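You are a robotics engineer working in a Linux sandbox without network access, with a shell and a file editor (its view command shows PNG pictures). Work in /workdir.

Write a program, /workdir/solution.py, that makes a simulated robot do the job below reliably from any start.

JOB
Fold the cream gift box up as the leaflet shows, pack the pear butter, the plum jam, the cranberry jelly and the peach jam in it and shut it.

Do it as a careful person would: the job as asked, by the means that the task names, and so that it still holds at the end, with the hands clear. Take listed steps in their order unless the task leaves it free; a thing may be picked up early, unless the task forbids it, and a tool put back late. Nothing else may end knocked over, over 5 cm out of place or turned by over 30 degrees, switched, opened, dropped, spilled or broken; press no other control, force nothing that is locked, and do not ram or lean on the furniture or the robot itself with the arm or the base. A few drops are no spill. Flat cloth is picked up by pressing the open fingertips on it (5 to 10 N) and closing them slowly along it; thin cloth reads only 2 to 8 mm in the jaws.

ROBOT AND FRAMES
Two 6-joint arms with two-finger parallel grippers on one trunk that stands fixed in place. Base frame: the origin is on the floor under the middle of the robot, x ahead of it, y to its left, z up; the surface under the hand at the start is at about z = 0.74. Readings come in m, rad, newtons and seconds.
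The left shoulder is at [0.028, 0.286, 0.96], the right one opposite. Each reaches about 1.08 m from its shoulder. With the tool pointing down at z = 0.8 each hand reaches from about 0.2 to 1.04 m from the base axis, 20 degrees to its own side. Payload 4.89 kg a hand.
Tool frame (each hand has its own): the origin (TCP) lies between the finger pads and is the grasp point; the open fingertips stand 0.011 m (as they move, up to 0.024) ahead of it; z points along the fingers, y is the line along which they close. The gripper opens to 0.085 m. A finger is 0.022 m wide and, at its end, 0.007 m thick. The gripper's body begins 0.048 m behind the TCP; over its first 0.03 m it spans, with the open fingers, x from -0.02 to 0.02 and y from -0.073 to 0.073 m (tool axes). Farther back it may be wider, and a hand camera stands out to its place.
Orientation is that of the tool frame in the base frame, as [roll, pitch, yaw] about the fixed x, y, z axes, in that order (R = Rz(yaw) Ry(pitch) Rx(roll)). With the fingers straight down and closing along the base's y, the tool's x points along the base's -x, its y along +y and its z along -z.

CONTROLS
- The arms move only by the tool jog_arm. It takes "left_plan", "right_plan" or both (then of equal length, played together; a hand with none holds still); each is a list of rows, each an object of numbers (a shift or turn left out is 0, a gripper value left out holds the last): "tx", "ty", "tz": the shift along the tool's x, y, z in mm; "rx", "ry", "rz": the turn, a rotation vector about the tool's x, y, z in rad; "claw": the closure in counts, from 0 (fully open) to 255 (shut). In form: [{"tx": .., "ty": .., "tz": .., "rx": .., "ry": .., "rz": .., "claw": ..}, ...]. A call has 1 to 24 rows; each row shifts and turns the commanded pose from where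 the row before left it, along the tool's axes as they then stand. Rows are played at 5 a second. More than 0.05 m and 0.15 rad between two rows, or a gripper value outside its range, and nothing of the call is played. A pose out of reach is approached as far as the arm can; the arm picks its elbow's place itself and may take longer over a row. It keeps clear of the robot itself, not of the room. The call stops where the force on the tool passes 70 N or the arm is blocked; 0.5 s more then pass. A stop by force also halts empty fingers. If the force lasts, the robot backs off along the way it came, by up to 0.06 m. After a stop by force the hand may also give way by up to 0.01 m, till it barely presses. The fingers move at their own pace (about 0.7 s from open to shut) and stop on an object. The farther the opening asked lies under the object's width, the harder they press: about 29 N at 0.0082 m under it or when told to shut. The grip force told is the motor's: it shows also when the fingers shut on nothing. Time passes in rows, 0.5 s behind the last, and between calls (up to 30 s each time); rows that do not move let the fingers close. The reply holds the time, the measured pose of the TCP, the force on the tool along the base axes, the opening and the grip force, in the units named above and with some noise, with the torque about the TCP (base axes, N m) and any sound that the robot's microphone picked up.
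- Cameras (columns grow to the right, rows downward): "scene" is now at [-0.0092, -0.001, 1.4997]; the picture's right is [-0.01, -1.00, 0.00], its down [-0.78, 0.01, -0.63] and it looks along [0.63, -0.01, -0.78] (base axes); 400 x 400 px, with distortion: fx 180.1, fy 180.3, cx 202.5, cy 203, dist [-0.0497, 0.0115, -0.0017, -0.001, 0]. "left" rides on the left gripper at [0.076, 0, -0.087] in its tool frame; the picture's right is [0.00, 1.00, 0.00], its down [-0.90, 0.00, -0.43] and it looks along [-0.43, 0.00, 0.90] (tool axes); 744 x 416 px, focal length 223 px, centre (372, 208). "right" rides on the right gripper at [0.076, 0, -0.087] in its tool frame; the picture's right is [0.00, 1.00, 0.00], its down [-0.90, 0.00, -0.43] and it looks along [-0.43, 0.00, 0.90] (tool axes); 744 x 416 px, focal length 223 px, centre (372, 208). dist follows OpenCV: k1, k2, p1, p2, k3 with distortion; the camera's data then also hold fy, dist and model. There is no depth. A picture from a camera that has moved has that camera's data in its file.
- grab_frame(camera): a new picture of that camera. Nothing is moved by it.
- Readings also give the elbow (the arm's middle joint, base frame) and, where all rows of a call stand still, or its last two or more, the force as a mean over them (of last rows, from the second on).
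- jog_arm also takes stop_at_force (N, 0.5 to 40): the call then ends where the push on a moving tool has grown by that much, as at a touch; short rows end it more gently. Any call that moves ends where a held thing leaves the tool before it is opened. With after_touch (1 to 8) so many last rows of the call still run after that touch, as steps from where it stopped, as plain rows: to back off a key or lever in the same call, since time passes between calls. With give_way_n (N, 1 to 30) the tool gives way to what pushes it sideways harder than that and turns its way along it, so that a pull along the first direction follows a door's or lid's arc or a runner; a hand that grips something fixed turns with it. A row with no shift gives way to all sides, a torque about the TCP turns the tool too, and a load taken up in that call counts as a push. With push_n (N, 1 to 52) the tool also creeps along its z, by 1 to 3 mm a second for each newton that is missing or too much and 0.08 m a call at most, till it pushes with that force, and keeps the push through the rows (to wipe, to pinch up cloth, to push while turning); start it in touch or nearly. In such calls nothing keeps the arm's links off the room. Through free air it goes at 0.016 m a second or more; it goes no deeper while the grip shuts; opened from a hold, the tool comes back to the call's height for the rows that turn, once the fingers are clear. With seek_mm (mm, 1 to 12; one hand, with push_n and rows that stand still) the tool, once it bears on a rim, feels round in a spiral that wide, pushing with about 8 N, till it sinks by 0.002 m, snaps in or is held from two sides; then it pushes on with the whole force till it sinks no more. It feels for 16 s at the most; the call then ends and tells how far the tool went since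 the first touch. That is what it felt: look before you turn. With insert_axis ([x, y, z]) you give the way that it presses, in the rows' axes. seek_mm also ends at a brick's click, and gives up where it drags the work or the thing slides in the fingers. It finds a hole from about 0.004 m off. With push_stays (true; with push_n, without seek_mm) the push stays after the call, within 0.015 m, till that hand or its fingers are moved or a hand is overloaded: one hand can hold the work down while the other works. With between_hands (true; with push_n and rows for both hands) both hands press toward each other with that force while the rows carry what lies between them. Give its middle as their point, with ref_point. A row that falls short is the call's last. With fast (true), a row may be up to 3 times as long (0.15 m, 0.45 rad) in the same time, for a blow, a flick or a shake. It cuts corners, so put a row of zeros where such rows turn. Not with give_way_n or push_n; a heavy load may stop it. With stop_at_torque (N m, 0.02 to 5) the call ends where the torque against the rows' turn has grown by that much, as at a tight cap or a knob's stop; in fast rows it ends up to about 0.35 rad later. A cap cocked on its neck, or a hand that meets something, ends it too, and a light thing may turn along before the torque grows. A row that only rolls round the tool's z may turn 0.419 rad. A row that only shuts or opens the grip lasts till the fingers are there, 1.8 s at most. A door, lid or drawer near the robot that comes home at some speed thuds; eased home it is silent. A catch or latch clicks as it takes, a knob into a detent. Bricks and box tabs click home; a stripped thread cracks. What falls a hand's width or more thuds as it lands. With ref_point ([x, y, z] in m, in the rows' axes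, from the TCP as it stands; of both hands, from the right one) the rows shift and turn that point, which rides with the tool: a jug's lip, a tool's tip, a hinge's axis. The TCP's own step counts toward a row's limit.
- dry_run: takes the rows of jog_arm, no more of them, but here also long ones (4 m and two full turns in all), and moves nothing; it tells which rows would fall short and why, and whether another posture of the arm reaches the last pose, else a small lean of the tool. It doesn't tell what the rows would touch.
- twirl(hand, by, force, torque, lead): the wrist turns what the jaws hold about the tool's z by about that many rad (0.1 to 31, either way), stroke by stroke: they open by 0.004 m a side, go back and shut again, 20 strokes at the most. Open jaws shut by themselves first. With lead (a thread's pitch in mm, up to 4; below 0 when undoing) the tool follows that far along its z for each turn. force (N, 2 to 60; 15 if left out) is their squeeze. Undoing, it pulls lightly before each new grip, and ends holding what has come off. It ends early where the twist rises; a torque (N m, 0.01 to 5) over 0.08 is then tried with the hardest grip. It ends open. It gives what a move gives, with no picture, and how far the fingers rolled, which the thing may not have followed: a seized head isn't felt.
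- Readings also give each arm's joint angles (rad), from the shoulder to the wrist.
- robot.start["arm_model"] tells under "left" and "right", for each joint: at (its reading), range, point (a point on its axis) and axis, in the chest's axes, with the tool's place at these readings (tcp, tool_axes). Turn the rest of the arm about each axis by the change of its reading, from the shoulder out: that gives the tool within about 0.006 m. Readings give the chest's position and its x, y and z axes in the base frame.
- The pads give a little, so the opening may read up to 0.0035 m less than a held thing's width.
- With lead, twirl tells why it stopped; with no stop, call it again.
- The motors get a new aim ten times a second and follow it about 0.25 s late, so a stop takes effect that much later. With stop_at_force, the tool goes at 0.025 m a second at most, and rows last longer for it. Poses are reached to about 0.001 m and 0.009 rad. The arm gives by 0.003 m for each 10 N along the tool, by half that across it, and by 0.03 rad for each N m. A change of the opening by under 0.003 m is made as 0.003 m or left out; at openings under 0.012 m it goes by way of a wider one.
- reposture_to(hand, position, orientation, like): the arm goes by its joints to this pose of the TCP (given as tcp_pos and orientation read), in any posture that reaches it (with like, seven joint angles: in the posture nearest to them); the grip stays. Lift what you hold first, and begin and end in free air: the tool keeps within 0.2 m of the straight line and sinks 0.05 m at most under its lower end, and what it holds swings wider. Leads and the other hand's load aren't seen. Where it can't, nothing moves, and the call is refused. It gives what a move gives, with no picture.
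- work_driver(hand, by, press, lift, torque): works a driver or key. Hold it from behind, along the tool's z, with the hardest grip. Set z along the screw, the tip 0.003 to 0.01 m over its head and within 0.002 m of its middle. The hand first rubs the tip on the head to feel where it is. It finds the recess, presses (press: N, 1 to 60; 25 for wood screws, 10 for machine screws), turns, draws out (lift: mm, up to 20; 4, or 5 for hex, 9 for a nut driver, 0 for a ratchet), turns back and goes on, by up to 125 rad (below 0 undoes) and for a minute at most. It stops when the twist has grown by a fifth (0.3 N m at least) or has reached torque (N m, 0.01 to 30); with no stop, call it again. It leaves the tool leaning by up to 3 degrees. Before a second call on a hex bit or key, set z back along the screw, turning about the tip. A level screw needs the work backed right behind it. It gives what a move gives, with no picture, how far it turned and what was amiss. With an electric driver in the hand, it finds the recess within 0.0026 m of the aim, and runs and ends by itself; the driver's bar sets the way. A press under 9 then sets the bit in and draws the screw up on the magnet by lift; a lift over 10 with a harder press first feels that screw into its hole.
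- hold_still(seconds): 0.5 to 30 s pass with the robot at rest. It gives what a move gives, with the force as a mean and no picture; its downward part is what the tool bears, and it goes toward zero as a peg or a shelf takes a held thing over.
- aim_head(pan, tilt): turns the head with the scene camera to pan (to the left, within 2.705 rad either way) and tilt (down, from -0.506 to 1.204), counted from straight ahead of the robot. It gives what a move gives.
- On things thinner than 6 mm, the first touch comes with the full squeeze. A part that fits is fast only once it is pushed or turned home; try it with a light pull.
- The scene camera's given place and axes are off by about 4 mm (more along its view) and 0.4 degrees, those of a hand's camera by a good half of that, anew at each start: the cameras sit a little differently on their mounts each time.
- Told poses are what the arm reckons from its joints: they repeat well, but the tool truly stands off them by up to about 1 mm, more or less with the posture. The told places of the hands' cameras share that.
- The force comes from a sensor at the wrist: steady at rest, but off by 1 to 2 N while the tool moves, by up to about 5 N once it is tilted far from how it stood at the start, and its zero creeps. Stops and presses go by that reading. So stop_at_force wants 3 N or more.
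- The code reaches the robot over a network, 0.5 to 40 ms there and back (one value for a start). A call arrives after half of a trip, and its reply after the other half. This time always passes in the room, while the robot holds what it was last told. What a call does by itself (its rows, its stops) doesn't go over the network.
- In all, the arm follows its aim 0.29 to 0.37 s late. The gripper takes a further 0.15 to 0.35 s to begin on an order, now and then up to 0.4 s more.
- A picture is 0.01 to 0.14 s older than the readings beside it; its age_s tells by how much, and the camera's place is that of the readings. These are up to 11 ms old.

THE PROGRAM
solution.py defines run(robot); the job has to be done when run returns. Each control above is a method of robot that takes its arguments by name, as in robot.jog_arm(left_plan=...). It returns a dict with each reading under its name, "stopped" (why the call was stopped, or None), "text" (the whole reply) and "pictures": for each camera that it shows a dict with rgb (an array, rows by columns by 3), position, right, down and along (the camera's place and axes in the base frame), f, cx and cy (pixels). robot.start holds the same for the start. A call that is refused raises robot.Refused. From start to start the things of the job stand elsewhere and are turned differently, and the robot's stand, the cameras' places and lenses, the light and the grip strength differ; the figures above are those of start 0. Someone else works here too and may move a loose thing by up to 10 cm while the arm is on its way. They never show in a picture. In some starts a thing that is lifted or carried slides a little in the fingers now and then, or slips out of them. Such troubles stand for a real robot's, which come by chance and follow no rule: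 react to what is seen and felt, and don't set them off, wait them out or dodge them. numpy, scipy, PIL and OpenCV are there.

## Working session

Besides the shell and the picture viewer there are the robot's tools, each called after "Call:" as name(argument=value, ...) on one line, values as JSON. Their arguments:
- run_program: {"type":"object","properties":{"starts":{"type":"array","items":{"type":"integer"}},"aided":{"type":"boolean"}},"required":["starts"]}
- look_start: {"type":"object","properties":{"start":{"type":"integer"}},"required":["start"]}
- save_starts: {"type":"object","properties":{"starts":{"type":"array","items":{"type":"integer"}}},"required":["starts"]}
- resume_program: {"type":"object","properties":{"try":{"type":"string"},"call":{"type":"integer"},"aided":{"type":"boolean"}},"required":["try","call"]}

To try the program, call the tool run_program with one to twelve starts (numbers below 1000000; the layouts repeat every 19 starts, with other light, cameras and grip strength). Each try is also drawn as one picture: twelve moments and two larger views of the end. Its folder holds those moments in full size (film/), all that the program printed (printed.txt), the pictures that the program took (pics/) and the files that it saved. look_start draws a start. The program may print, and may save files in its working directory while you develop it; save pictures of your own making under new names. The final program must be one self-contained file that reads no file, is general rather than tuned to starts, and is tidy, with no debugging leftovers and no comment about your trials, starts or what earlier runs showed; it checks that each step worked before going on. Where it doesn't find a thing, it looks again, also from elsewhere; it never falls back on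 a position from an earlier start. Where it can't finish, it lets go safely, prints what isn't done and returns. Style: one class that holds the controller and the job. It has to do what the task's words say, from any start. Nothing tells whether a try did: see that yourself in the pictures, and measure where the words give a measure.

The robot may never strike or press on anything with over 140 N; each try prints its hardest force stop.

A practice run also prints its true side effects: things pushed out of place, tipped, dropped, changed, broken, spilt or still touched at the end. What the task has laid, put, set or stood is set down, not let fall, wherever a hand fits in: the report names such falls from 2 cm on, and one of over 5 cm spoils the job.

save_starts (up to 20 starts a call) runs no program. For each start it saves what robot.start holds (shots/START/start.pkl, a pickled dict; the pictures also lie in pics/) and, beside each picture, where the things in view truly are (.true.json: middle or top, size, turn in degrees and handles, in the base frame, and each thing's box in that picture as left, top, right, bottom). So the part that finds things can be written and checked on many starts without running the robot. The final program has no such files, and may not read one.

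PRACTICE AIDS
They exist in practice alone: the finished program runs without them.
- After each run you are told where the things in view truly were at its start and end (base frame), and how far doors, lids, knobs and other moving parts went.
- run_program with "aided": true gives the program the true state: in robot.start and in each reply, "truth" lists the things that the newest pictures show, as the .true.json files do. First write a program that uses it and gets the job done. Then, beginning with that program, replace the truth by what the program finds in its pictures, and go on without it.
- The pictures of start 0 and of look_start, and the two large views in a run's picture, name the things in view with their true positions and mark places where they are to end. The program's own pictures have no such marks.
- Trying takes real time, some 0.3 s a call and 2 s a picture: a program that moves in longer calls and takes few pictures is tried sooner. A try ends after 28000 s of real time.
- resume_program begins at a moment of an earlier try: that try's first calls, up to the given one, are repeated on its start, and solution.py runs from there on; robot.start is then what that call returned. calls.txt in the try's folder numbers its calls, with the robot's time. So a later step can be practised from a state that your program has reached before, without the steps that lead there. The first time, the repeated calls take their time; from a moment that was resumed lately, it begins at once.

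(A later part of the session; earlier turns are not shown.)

View /workdir/view/scenes.png

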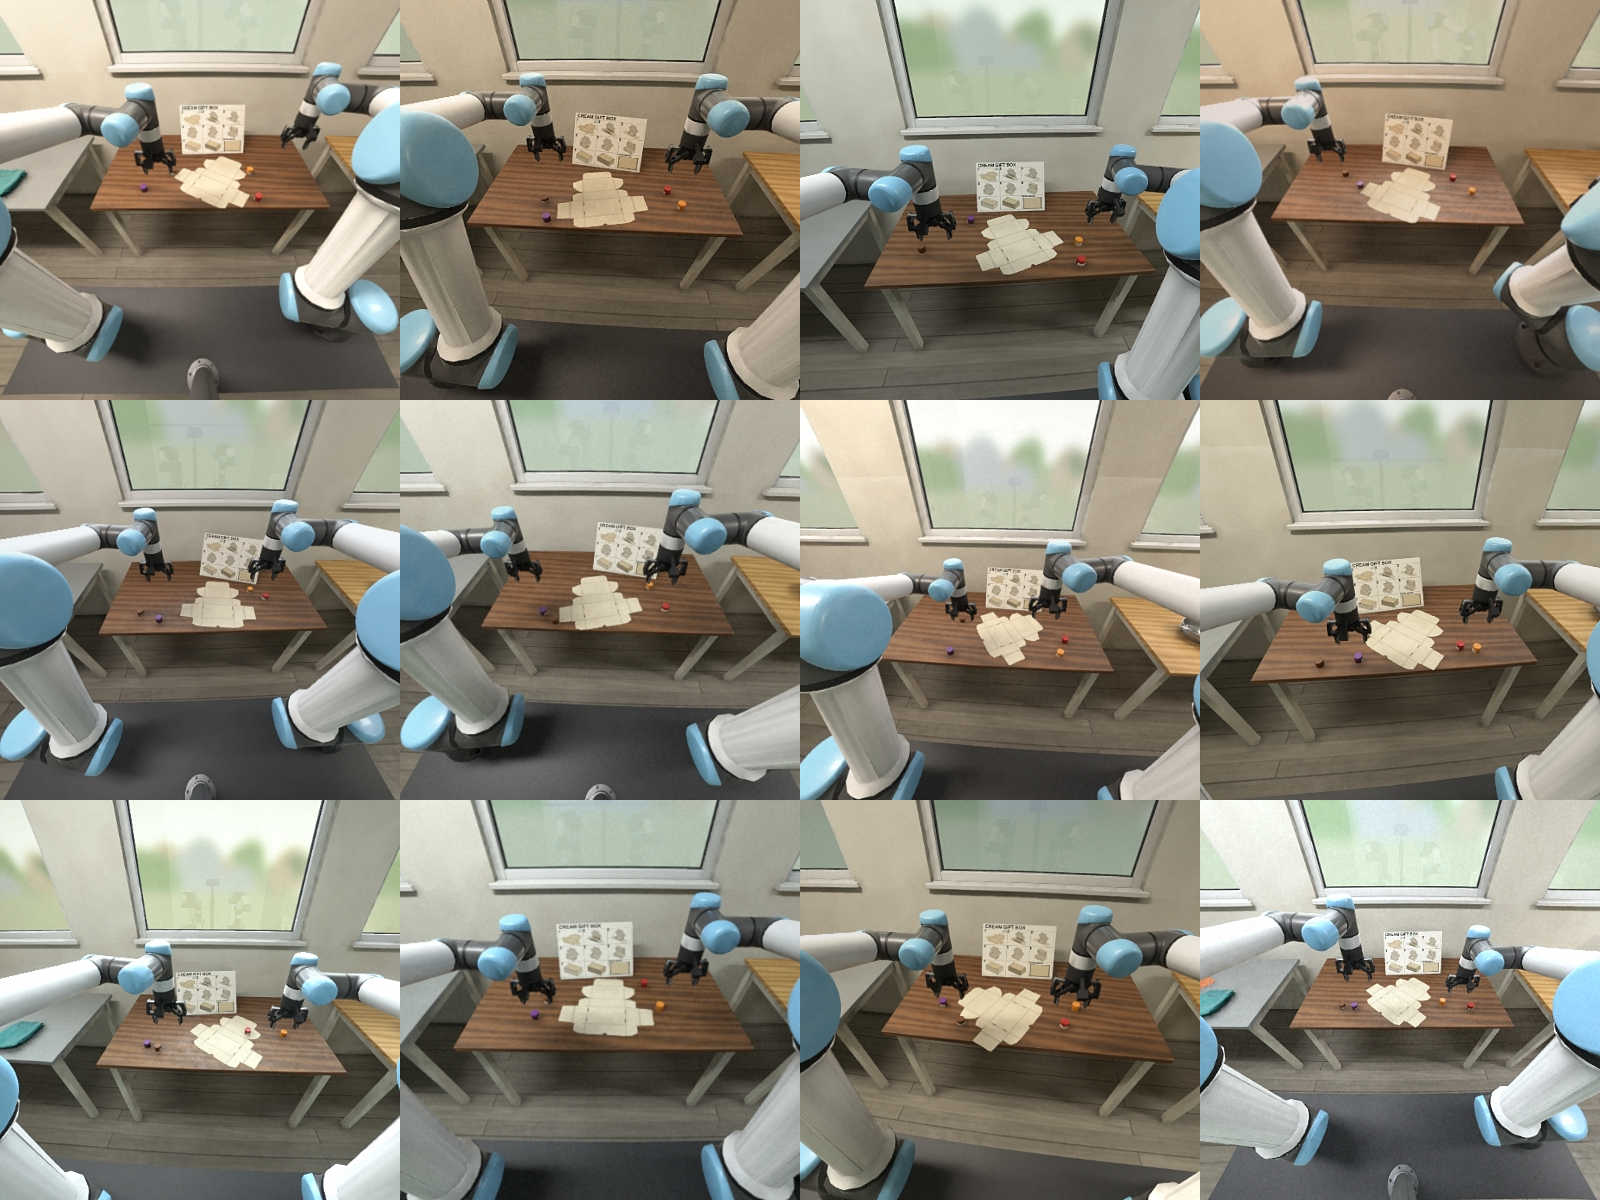

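View /workdir/view/r0.png

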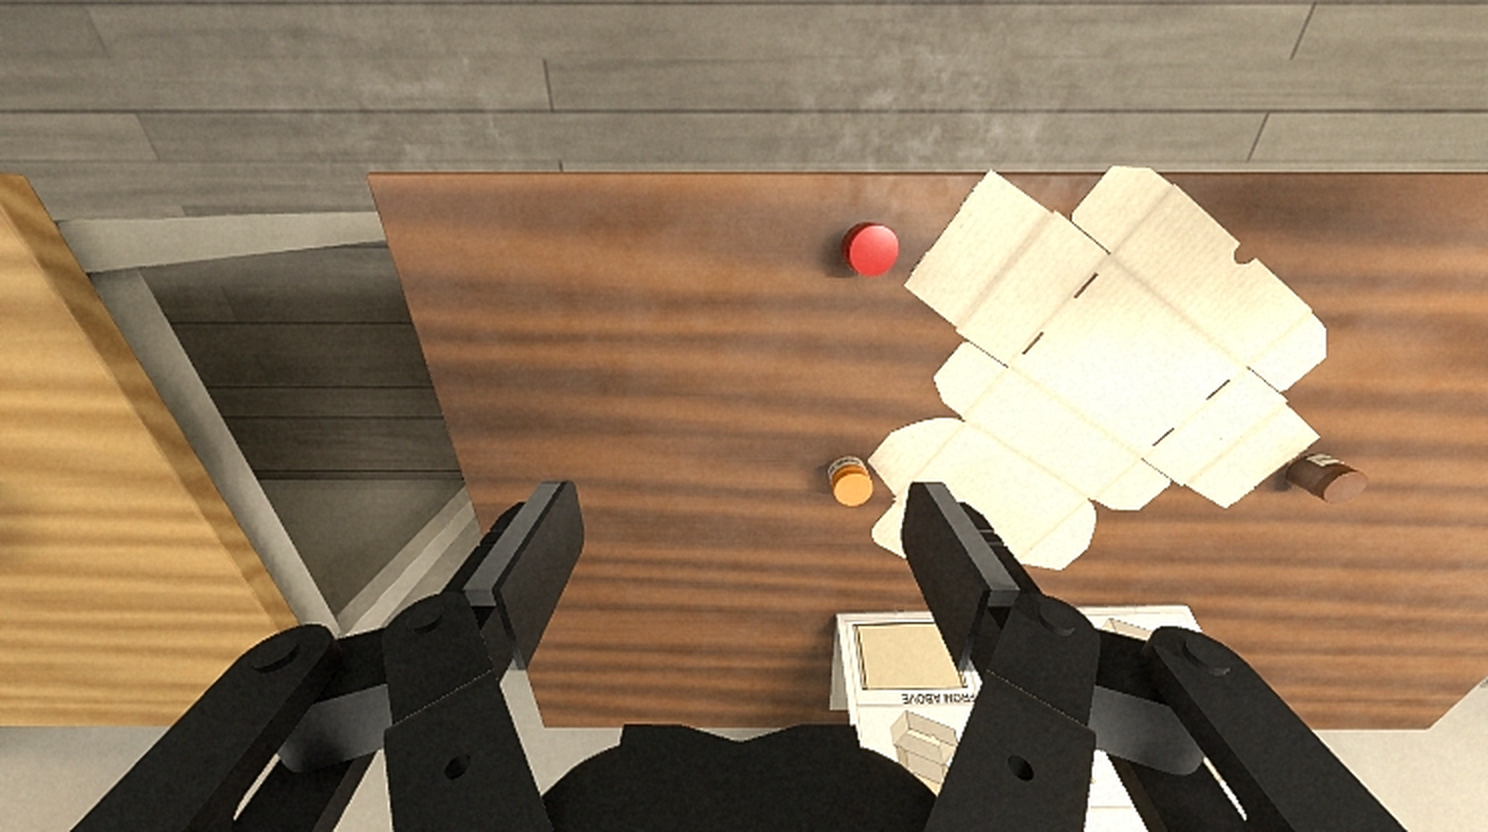

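```bash
cd /workdir; cat > geo.py <<'EOF'
import numpy as np, cv2, json, pickle
def ray(p,u,v):
    if 'dist' in p:
        K=np.array([[p['f'],0,p['cx']],[0,p['fy'],p['cy']],[0,0,1.]])
        x,y=cv2.undistortPoints(np.array([[[u,v]]],float),K,np.array(p['dist'],float))[0,0]
    else: x,y=(u-p['cx'])/p['f'],(v-p['cy'])/p['f']
    return np.array(p['along'])+x*np.array(p['right'])+y*np.array(p['down'])
def hit(p,u,v,z=0.74):
    d=ray(p,u,v); o=np.array(p['position']); return o+d*(z-o[2])/d[2]
def proj(p,P):
    d=np.asarray(P,float)-np.array(p['position'])
    z=d@np.array(p['along']); x=d@np.array(p['right'])/z; y=d@np.array(p['down'])/z
    if 'dist' in p:
        k1,k2,p1,p2,k3=p['dist']; r=x*x+y*y; g=1+k1*r+k2*r*r+k3*r**3
        x,y=x*g+2*p1*x*y+p2*(r+2*x*x),y*g+p1*(r+2*y*y)+2*p2*x*y
    return np.stack([p['cx']+p['f']*x,p['cy']+p.get('fy',p['f'])*y],-1)
def load(s): return pickle.load(open(f'/workdir/shots/{s}/start.pkl','rb'))
def truth(s):
    T={}
    for c in ['scene','left','right']:
        for t in json.load(open(f'/workdir/shots/{s}/pics/000_{c}.true.json'))['things']: T[t['name']]=t
    return T
def ortho(p,c,yaw,half=(0.26,0.26),res=0.0005,z=0.742):
    a=np.arange(-half[0],half[0],res); b=np.arange(half[1],-half[1],-res)
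    A,B=np.meshgrid(a,b); cs,sn=np.cos(yaw),np.sin(yaw)
    P=np.stack([c[0]+A*cs-B*sn,c[1]+A*sn+B*cs,np.full_like(A,z)],-1)
    uv=proj(p,P).astype(np.float32)
    return cv2.remap(p['rgb'],uv[...,0],uv[...,1],cv2.INTER_CUBIC)
EOF
python3 -c "
from geo import *
s=load(0); p=s['pictures']['scene']
for uv in [(184,153),(243,153),(90,209),(329,207),(121,135),(298,135)]: print(hit(p,*uv))
p=s['pictures']['right']
for uv in [(418,307),(594,303),(184,87),(271,363)]: print(hit(p,*uv))
for i in range(19):
    s=load(i); print(i,s['left_tcp_pos'],s['right_tcp_pos'],s['left_orientation'],s['chest position'],s['head pan, tilt'],s['pictures']['scene']['position'],s['pictures']['scene']['f'],s['pictures']['left']['f'],s['pictures']['right']['f'])
"
cat > solution.py <<'EOF'
import numpy as np
from scipy.spatial.transform import Rotation as Rot
def run(robot):
    st={'r':robot.start}
    def pose(h): return np.array(st['r'][h+'_tcp_pos']),Rot.from_euler('xyz',st['r'][h+'_orientation'])
    def go(h,p,R,claw=None):
        p0,R0=pose(h); p=np.array(p)
        rv=(R0.inv()*R).as_rotvec()
        n=int(max(np.linalg.norm(p-p0)/0.04,np.linalg.norm(rv)/0.12))+1
        rows=[]
        for i in range(n):
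            Ri=R0*Rot.from_rotvec(rv*i/n); d=Ri.inv().apply((p-p0)/n)*1000
            rows.append(dict(tx=d[0],ty=d[1],tz=d[2],rx=rv[0]/n,ry=rv[1]/n,rz=rv[2]/n))
            if claw is not None: rows[-1]['claw']=claw
        for k in range(0,n,24):
            st['r']=robot.jog_arm(**{h+'_plan':rows[k:k+24]})
        print(st['r']['text'], list(st['r']['pictures']))
    D=Rot.from_matrix([[-1,0,0],[0,1,0],[0,0,-1]])
    go('left',[0.5,0.4,1.05],D)
    go('right',[0.80,-0.05,0.95],D)
    robot.grab_frame(camera='right')
    go('right',[0.80,-0.05,0.87],D)
    robot.grab_frame(camera='right')
    T=Rot.from_euler('y',-55,degrees=True)*D
    go('right',[0.85,-0.07,1.05],T)
    robot.grab_frame(camera='right')
    for y in (0.03,-0.07,-0.16):
      for z,x in ((1.06,0.97),(0.98,0.95)):
        go('right',[x,y,z],T)
        robot.grab_frame(camera='right')
EOF
```

```text
[1.05447586 0.11446913 0.74      ]
[ 1.05032814 -0.29993338  0.74      ]
[0.56929319 0.59442309 0.74      ]
[ 0.5651601  -0.69855226  0.74      ]
[1.30392533 0.62849324 0.74      ]
[ 1.290286   -0.78332211  0.74      ]
[ 1.04945779 -0.28964557  0.74      ]
[1.03579665 0.14255921 0.74      ]
[ 0.56696375 -0.69758044  0.74      ]
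[ 1.27987268 -0.7005477   0.74      ]
0 [0.5345, 0.1694, 1.0259] [0.6636, -0.4043, 1.0487] [-3.141, 0.0, 3.142] [0.0, 0.0001, 0.9598] [-0.014, 0.892] [-9.2000e-03 -1.0000e-03  1.4997e+00] 180.1 223.4 223.4
1 [0.6914, 0.2632, 1.0331] [0.6101, -0.2448, 1.0565] [3.142, 0.002, -3.141] [0.0001, 0.0, 0.96] [0.061, 0.81] [-0.0051  0.005   1.5062] 205.7 223.4 223.4
2 [0.5306, 0.181, 1.0464] [0.6271, -0.44, 1.0044] [-3.142, 0.0, -3.142] [-0.0001, 0.0001, 0.96] [-0.063, 0.59] [ 0.0036 -0.0056  1.525 ] 213.1 223.4 223.4
3 [0.6619, 0.3231, 1.0375] [0.4005, -0.6065, 1.0131] [3.142, 0.0, -3.142] [0.0001, 0.0001, 0.9601] [0.03, 0.827] [-0.0058  0.0024  1.5048] 190.6 223.4 223.4
4 [0.6243, 0.1774, 1.0245] [0.5705, -0.2896, 1.0653] [3.142, 0.0, -3.141] [0.0, 0.0, 0.96] [-0.042, 0.801] [-0.0046 -0.0034  1.5069] 167.7 223.4 223.4
5 [0.6108, 0.3533, 0.9853] [0.5239, -0.1988, 1.0654] [-3.142, 0.0, -3.142] [-0.0003, -0.0001, 0.9601] [0.042, 0.817] [-0.0054  0.0034  1.5056] 185.1 223.4 223.4
6 [0.6219, 0.24, 0.9769] [0.5429, -0.1393, 1.0779] [-3.141, 0.0, -3.141] [-0.0001, 0.0003, 0.9602] [0.049, 0.628] [0.0024 0.0042 1.5217] 168.8 223.4 223.4
7 [0.5452, 0.1298, 0.9803] [0.5624, -0.3312, 1.0267] [3.14, -0.002, -3.14] [-0.0001, -0.0, 0.96] [-0.073, 0.62] [ 0.0025 -0.0065  1.5224] 208.8 223.4 223.4
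8 [0.5354, 0.1658, 1.0806] [0.5713, -0.2984, 1.0387] [-3.142, 0.0, 3.141] [-0.0001, 0.0, 0.96] [0.049, 0.59] [0.0036 0.0043 1.5251] 181.0 223.4 223.4
9 [0.5579, 0.238, 0.9838] [0.6126, -0.281, 1.0241] [3.141, 0.0, 3.141] [-0.0001, -0.0001, 0.96] [0.002, 0.771] [-3.2000e-03  2.0000e-04  1.5094e+00] 216.7 223.4 223.4
10 [0.578, 0.275, 0.9935] [0.5398, -0.1503, 1.0362] [-3.141, 0.0, -3.14] [-0.0001, 0.0001, 0.9599] [0.124, 0.738] [-0.0024  0.0105  1.5121] 217.5 223.4 223.4
11 [0.5301, 0.1813, 1.0805] [0.5649, -0.2747, 0.9746] [3.141, 0.0, 3.141] [0.0, 0.0, 0.9601] [-0.002, 0.824] [-5.700e-03 -1.000e-04  1.505e+00] 163.5 223.4 223.4
12 [0.6883, 0.3818, 0.9752] [0.5601, -0.2148, 1.0632] [-3.14, 0.0, 3.141] [0.0, -0.0, 0.9601] [0.131, 0.937] [-0.0125  0.0098  1.4962] 198.9 223.4 223.4
13 [0.6739, 0.357, 1.0626] [0.5961, -0.2526, 1.0265] [-3.14, 0.0, -3.14] [-0.0001, -0.0, 0.96] [0.024, 0.614] [0.0029 0.0022 1.5229] 185.3 223.4 223.4
14 [0.6658, 0.3131, 1.0468] [0.6518, -0.2429, 1.0615] [3.142, 0.0, 3.141] [0.0, -0.0, 0.9599] [0.141, 0.852] [-0.0079  0.0111  1.5029] 164.7 223.4 223.4
15 [0.5437, 0.3038, 1.0213] [0.5873, -0.1951, 1.0434] [-3.141, 0.0, -3.141] [-0.0001, -0.0001, 0.9599] [0.182, 0.979] [-0.0156  0.013   1.4932] 214.8 223.4 223.4
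16 [0.4216, 0.5581, 1.0503] [0.636, -0.3914, 1.0691] [-3.141, 0.0, -3.142] [0.0001, 0.0, 0.96] [-0.194, 0.768] [-0.0046 -0.0159  1.5097] 177.8 223.4 223.4
17 [0.6781, 0.2946, 1.0235] [0.6694, -0.2285, 0.9796] [3.141, 0.0, 3.141] [0.0002, 0.0001, 0.96] [0.22, 0.693] [-0.0019  0.0188  1.5159] 201.8 223.4 223.4
18 [0.6442, 0.282, 1.0808] [0.6196, -0.302, 0.9883] [3.142, 0.0, -3.139] [0.0, -0.0, 0.9599] [-0.058, 0.895] [-0.0096 -0.0044  1.4995] 192.8 223.4 223.4
```

Call:
run_program(starts=[0])

```text
start 0: the program ran to its end; ended at 17 s after 19 calls; force stops 0; side effects: none; picture: runs/002_start0/film.png
truly, at the start (base frame, m): cream gift box middle [0.728, -0.051, 0.741], turned -121.0 degrees; pear butter middle [0.838, 0.172, 0.758], turned -126.0 degrees; cream gift box inside top [0.732, -0.053, 0.742], turned -121.0 degrees; plum jam middle [0.696, 0.325, 0.758], turned 133.0 degrees; cranberry jelly middle [0.625, -0.306, 0.758], turned 127.0 degrees; peach jam middle [0.841, -0.299, 0.758], turned -54.0 degrees; cream gift box left front ear middle [0.717, 0.094, 0.741], turned to -0.0 degrees (shut 90.0, open 0.0); cream gift box front wall middle [0.654, -0.006, 0.741], turned to 0.0 degrees (shut 90.0, open 0.0); cream gift box right inner wall middle [0.628, -0.216, 0.741], turned to 0.0 degrees (shut 90.0, open 0.0); cream gift box right wall top middle [0.645, -0.188, 0.741], turned to 0.0 degrees (shut 90.0, open 0.0); cream gift box right back ear middle [0.74, -0.196, 0.741], turned to 0.0 degrees (shut 90.0, open 0.0); cream gift box right lid wing middle [0.819, -0.236, 0.741], turned to 0.0 degrees (shut 90.0, open 0.0); cream gift box right outer wall middle [0.662, -0.16, 0.741], turned to -0.0 degrees (shut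 90.0, open 0.0); cream gift box left outer wall middle [0.794, 0.057, 0.741], turned to -0.0 degrees (shut 90.0, open 0.0); cream gift box right front ear middle [0.594, -0.108, 0.741], turned to -0.0 degrees (shut 90.0, open 0.0); cream gift box left wall top middle [0.812, 0.086, 0.741], turned to 0.0 degrees (shut 90.0, open 0.0)
truly, at the end (base frame, m): cream gift box middle [0.728, -0.051, 0.741], turned -121.0 degrees; pear butter middle [0.838, 0.172, 0.758], turned -126.0 degrees; cream gift box inside top [0.732, -0.053, 0.742], turned -121.0 degrees; plum jam middle [0.696, 0.325, 0.758], turned 133.0 degrees; cranberry jelly middle [0.625, -0.306, 0.758], turned 127.0 degrees; peach jam middle [0.841, -0.299, 0.758], turned -54.0 degrees; cream gift box tuck flap middle [0.947, -0.184, 0.741], turned to -0.0 degrees (shut 90.0, open 0.0); leaflet middle [1.134, -0.077, 0.873], turned -88.0 degrees; cream gift box lid middle [0.876, -0.141, 0.741], turned to -0.0 degrees (shut 90.0, open 0.0); cream gift box left lid wing middle [0.935, -0.047, 0.741], turned to 0.0 degrees (shut 90.0, open 0.0); cream gift box right lid wing middle [0.819, -0.236, 0.741], turned to 0.0 degrees (shut 90.0, open 0.0); cream gift box back wall middle [0.803, -0.096, 0.741], turned to -0.0 degrees (shut 90.0, open 0.0); cream gift box left back ear middle [0.863, 0.005, 0.741], turned to 0.0 degrees (shut 90.0, open 0.0); cream gift box right back ear middle [0.74, -0.196, 0.741], turned to 0.0 degrees (shut 90.0, open 0.0); cream gift box left outer wall middle [0.794, 0.057, 0.741], turned to -0.0 degrees (shut 90.0, open 0.0); cream gift box left wall top middle [0.812, 0.086, 0.741], turned to 0.0 degrees (shut 90.0, open 0.0)
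truly, parts that move: cream gift box left front ear turns from 90 (shut) to 0 (open) degrees: -0 at the start, -0 to -0 on the way, -0 at the end; cream gift box front wall turns from 90 (shut) to 0 (open) degrees: 0 at the start, 0 to 0 on the way, 0 at the end; cream gift box right inner wall turns from 90 (shut) to 0 (open) degrees: 0 at the start, 0 to 0 on the way, 0 at the end; cream gift box right wall top turns from 90 (shut) to 0 (open) degrees: 0 at the start, 0 to 0 on the way, 0 at the end; cream gift box right back ear turns from 90 (shut) to 0 (open) degrees: 0 at the start, 0 to 0 on the way, 0 at the end; cream gift box right lid wing turns from 90 (shut) to 0 (open) degrees: 0 at the start, 0 to 0 on the way, 0 at the end; cream gift box right outer wall turns from 90 (shut) to 0 (open) degrees: -0 at the start, -0 to -0 on the way, -0 at the end; cream gift box left outer wall turns from 90 (shut) to 0 (open) degrees: -0 at the start, -0 to -0 on the way, -0 at the end
0001, 1.0, 0.0001], [-0.0001, -0.0001, 1.0]]
head pan, tilt: [-0.014, 0.892] []
t: 13.8
left_tcp_pos: [0.5001, 0.3996, 1.0499]
left_orientation: [-3.141, 0.0, -3.141]
left_force: [0.0, -0.5, 0.2]
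left_moment: [0.07, 0.01, 0.0]
left_finger_gap: 0.0851
left_grip_force: 0.2
left_joint angles: [-0.264, -0.147, 0.0, 1.946, 1.799, 1.569, -0.264]
left_elbow: [0.002, 0.397, 1.3802]
right_tcp_pos: [0.9504, -0.0694, 0.9798]
right_orientation: [3.133, 0.963, 3.136]
right_force: [0.2, -1.5, -1.0]
right_moment: [0.18, -0.08, 0.13]
right_finger_gap: 0.0851
right_grip_force: 0.1
right_joint angles: [0.293, 0.963, 0.0, 1.042, 2.95, 1.806, 0.173]
right_elbow: [0.3919, -0.3119, 1.2021]
right joints allow a turn about the tool's z of: [2.793, -3.142]
chest position: [0.0, 0.0001, 0.9598]
chest axes: [[1.0, 0.0, 0.0], [0.0, 1.0, 0.0], [0.0, 0.0, 1.0]]
head pan, tilt: [-0.014, 0.892] []
t: 15.3
left_tcp_pos: [0.5002, 0.3994, 1.0499]
left_orientation: [-3.141, 0.0, -3.141]
left_force: [0.0, -0.3, 0.3]
left_moment: [0.04, 0.0, 0.0]
left_finger_gap: 0.0851
left_grip_force: 0.2
left_joint angles: [-0.264, -0.147, 0.0, 1.946, 1.799, 1.569, -0.262]
left_elbow: [0.002, 0.397, 1.3802]
right_tcp_pos: [0.9694, -0.1603, 1.0603]
right_orientation: [3.133, 0.954, 3.128]
right_force: [0.1, -2.0, -0.6]
right_moment: [0.22, -0.03, 0.18]
right_finger_gap: 0.0851
right_grip_force: 0.1
right_joint angles: [0.173, 0.84, 0.0, 1.056, 2.843, 1.716, 0.108]
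right_elbow: [0.37, -0.3591, 1.244]
right joints allow a turn about the tool's z of: [2.967, -3.142]
chest position: [-0.0001, -0.0, 0.9598]
chest axes: [[1.0, -0.0001, 0.0001], [0.0001, 1.0, 0.0001], [-0.0001, -0.0001, 1.0]]
head pan, tilt: [-0.014, 0.892] []
t: 16.7
left_tcp_pos: [0.5002, 0.3997, 1.0498]
left_orientation: [-3.141, 0.0, -3.141]
left_force: [-0.2, -0.2, 0.3]
left_moment: [0.03, -0.04, -0.01]
left_finger_gap: 0.0851
left_grip_force: 0.1
left_joint angles: [-0.264, -0.147, 0.0, 1.946, 1.799, 1.569, -0.264]
left_elbow: [0.002, 0.397, 1.3802]
right_tcp_pos: [0.9504, -0.1602, 0.9798]
right_orientation: [-3.136, 0.965, -3.136]
right_force: [0.4, -1.8, -1.2]
right_moment: [0.2, -0.08, 0.18]
right_finger_gap: 0.0851
right_grip_force: 0.0
right_joint angles: [0.178, 0.883, 0.0, 1.206, 3.046, 1.717, 0.099]
right_elbow: [0.3819, -0.3551, 1.23]
right joints allow a turn about the tool's z of: [2.967, -3.142]
chest position: [0.0, 0.0001, 0.9598]
chest axes: [[1.0, 0.0, 0.0], [0.0, 1.0, 0.0], [0.0, 0.0, 1.0]]
head pan, tilt: [-0.014, 0.892] []
```

```bash
cd /workdir; ls runs/*/ runs/*/pics; cat runs/002_start0/calls.txt
```

```text
runs/002_start0/:
calls.txt
film
film.png
pics
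printed.txt
solution.py

runs/002_start0/pics:
000_left.json
000_left.png
000_right.json
000_right.png
000_scene.json
000_scene.png
003_right.json
003_right.png
006_right.json
006_right.png
008_right.json
008_right.png
010_right.json
010_right.png
013_right.json
013_right.png
015_right.json
015_right.png
017_right.json
017_right.png
019_right.json
019_right.png
022_right.json
022_right.png
1 1.9 s jog_arm
2 4.6 s jog_arm
3 4.7 s grab_frame
4 5.8 s jog_arm
5 5.8 s grab_frame
6 8.1 s jog_arm
7 8.1 s grab_frame
8 9.6 s jog_arm
9 9.7 s grab_frame
10 10.9 s jog_arm
11 11.0 s grab_frame
12 12.5 s jog_arm
13 12.5 s grab_frame
14 13.8 s jog_arm
15 13.8 s grab_frame
16 15.3 s jog_arm
17 15.4 s grab_frame
18 16.7 s jog_arm
19 16.7 s grab_frame
```

```bash
cd /workdir; python3 -c "
from PIL import Image
W=Image.new('RGB',(1488,1664))
for i,n in enumerate(['003','006','008','010','013','015','017','019']):
    W.paste(Image.open(f'runs/002_start0/pics/{n}_right.png').rotate(180),(i%2*744,i//2*416))
W.save('view/a.png')
"
```

```text
(no output)
```

View /workdir/view/a.png

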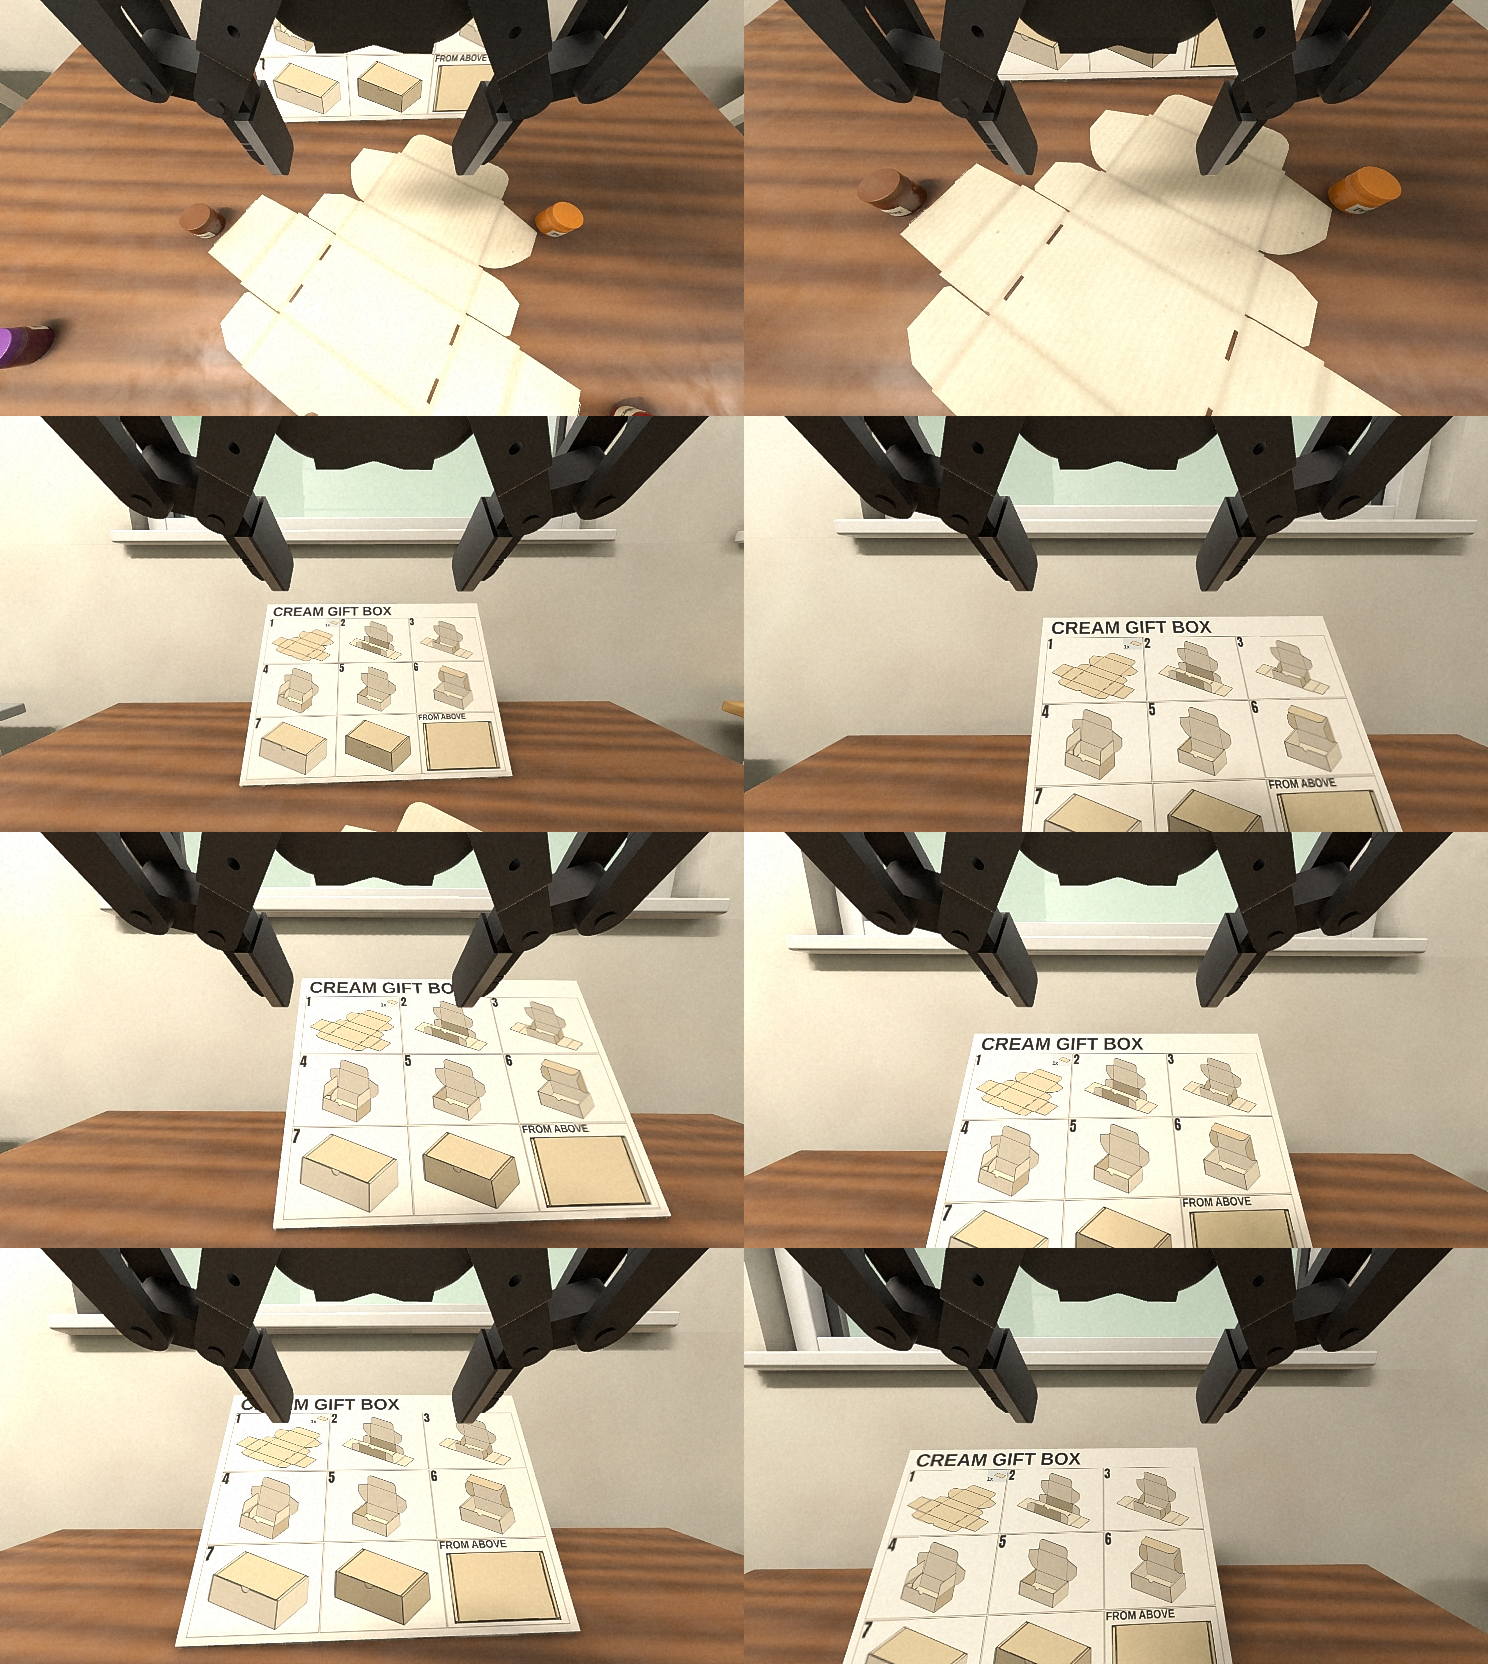

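```bash
cd /workdir; python3 -c "
from PIL import Image
from geo import *
a=Image.open('runs/002_start0/pics/017_right.png').rotate(180).crop((170,140,590,405)).resize((1680,1060),Image.LANCZOS); a.save('view/a.png')
def pic(f):
    p=json.load(open(f+'.json')); p['rgb']=np.array(Image.open(f+'.png').convert('RGB')); return p
p=pic('runs/002_start0/pics/003_right')
o=ortho(p,(0.728+0.08*0.857,-0.051-0.08*0.515),np.radians(-121),half=(0.24,0.22),res=0.0003)
Image.fromarray(o).save('view/b.png'); print(o.shape)
"
```

```text
(1467, 1600, 3)
```

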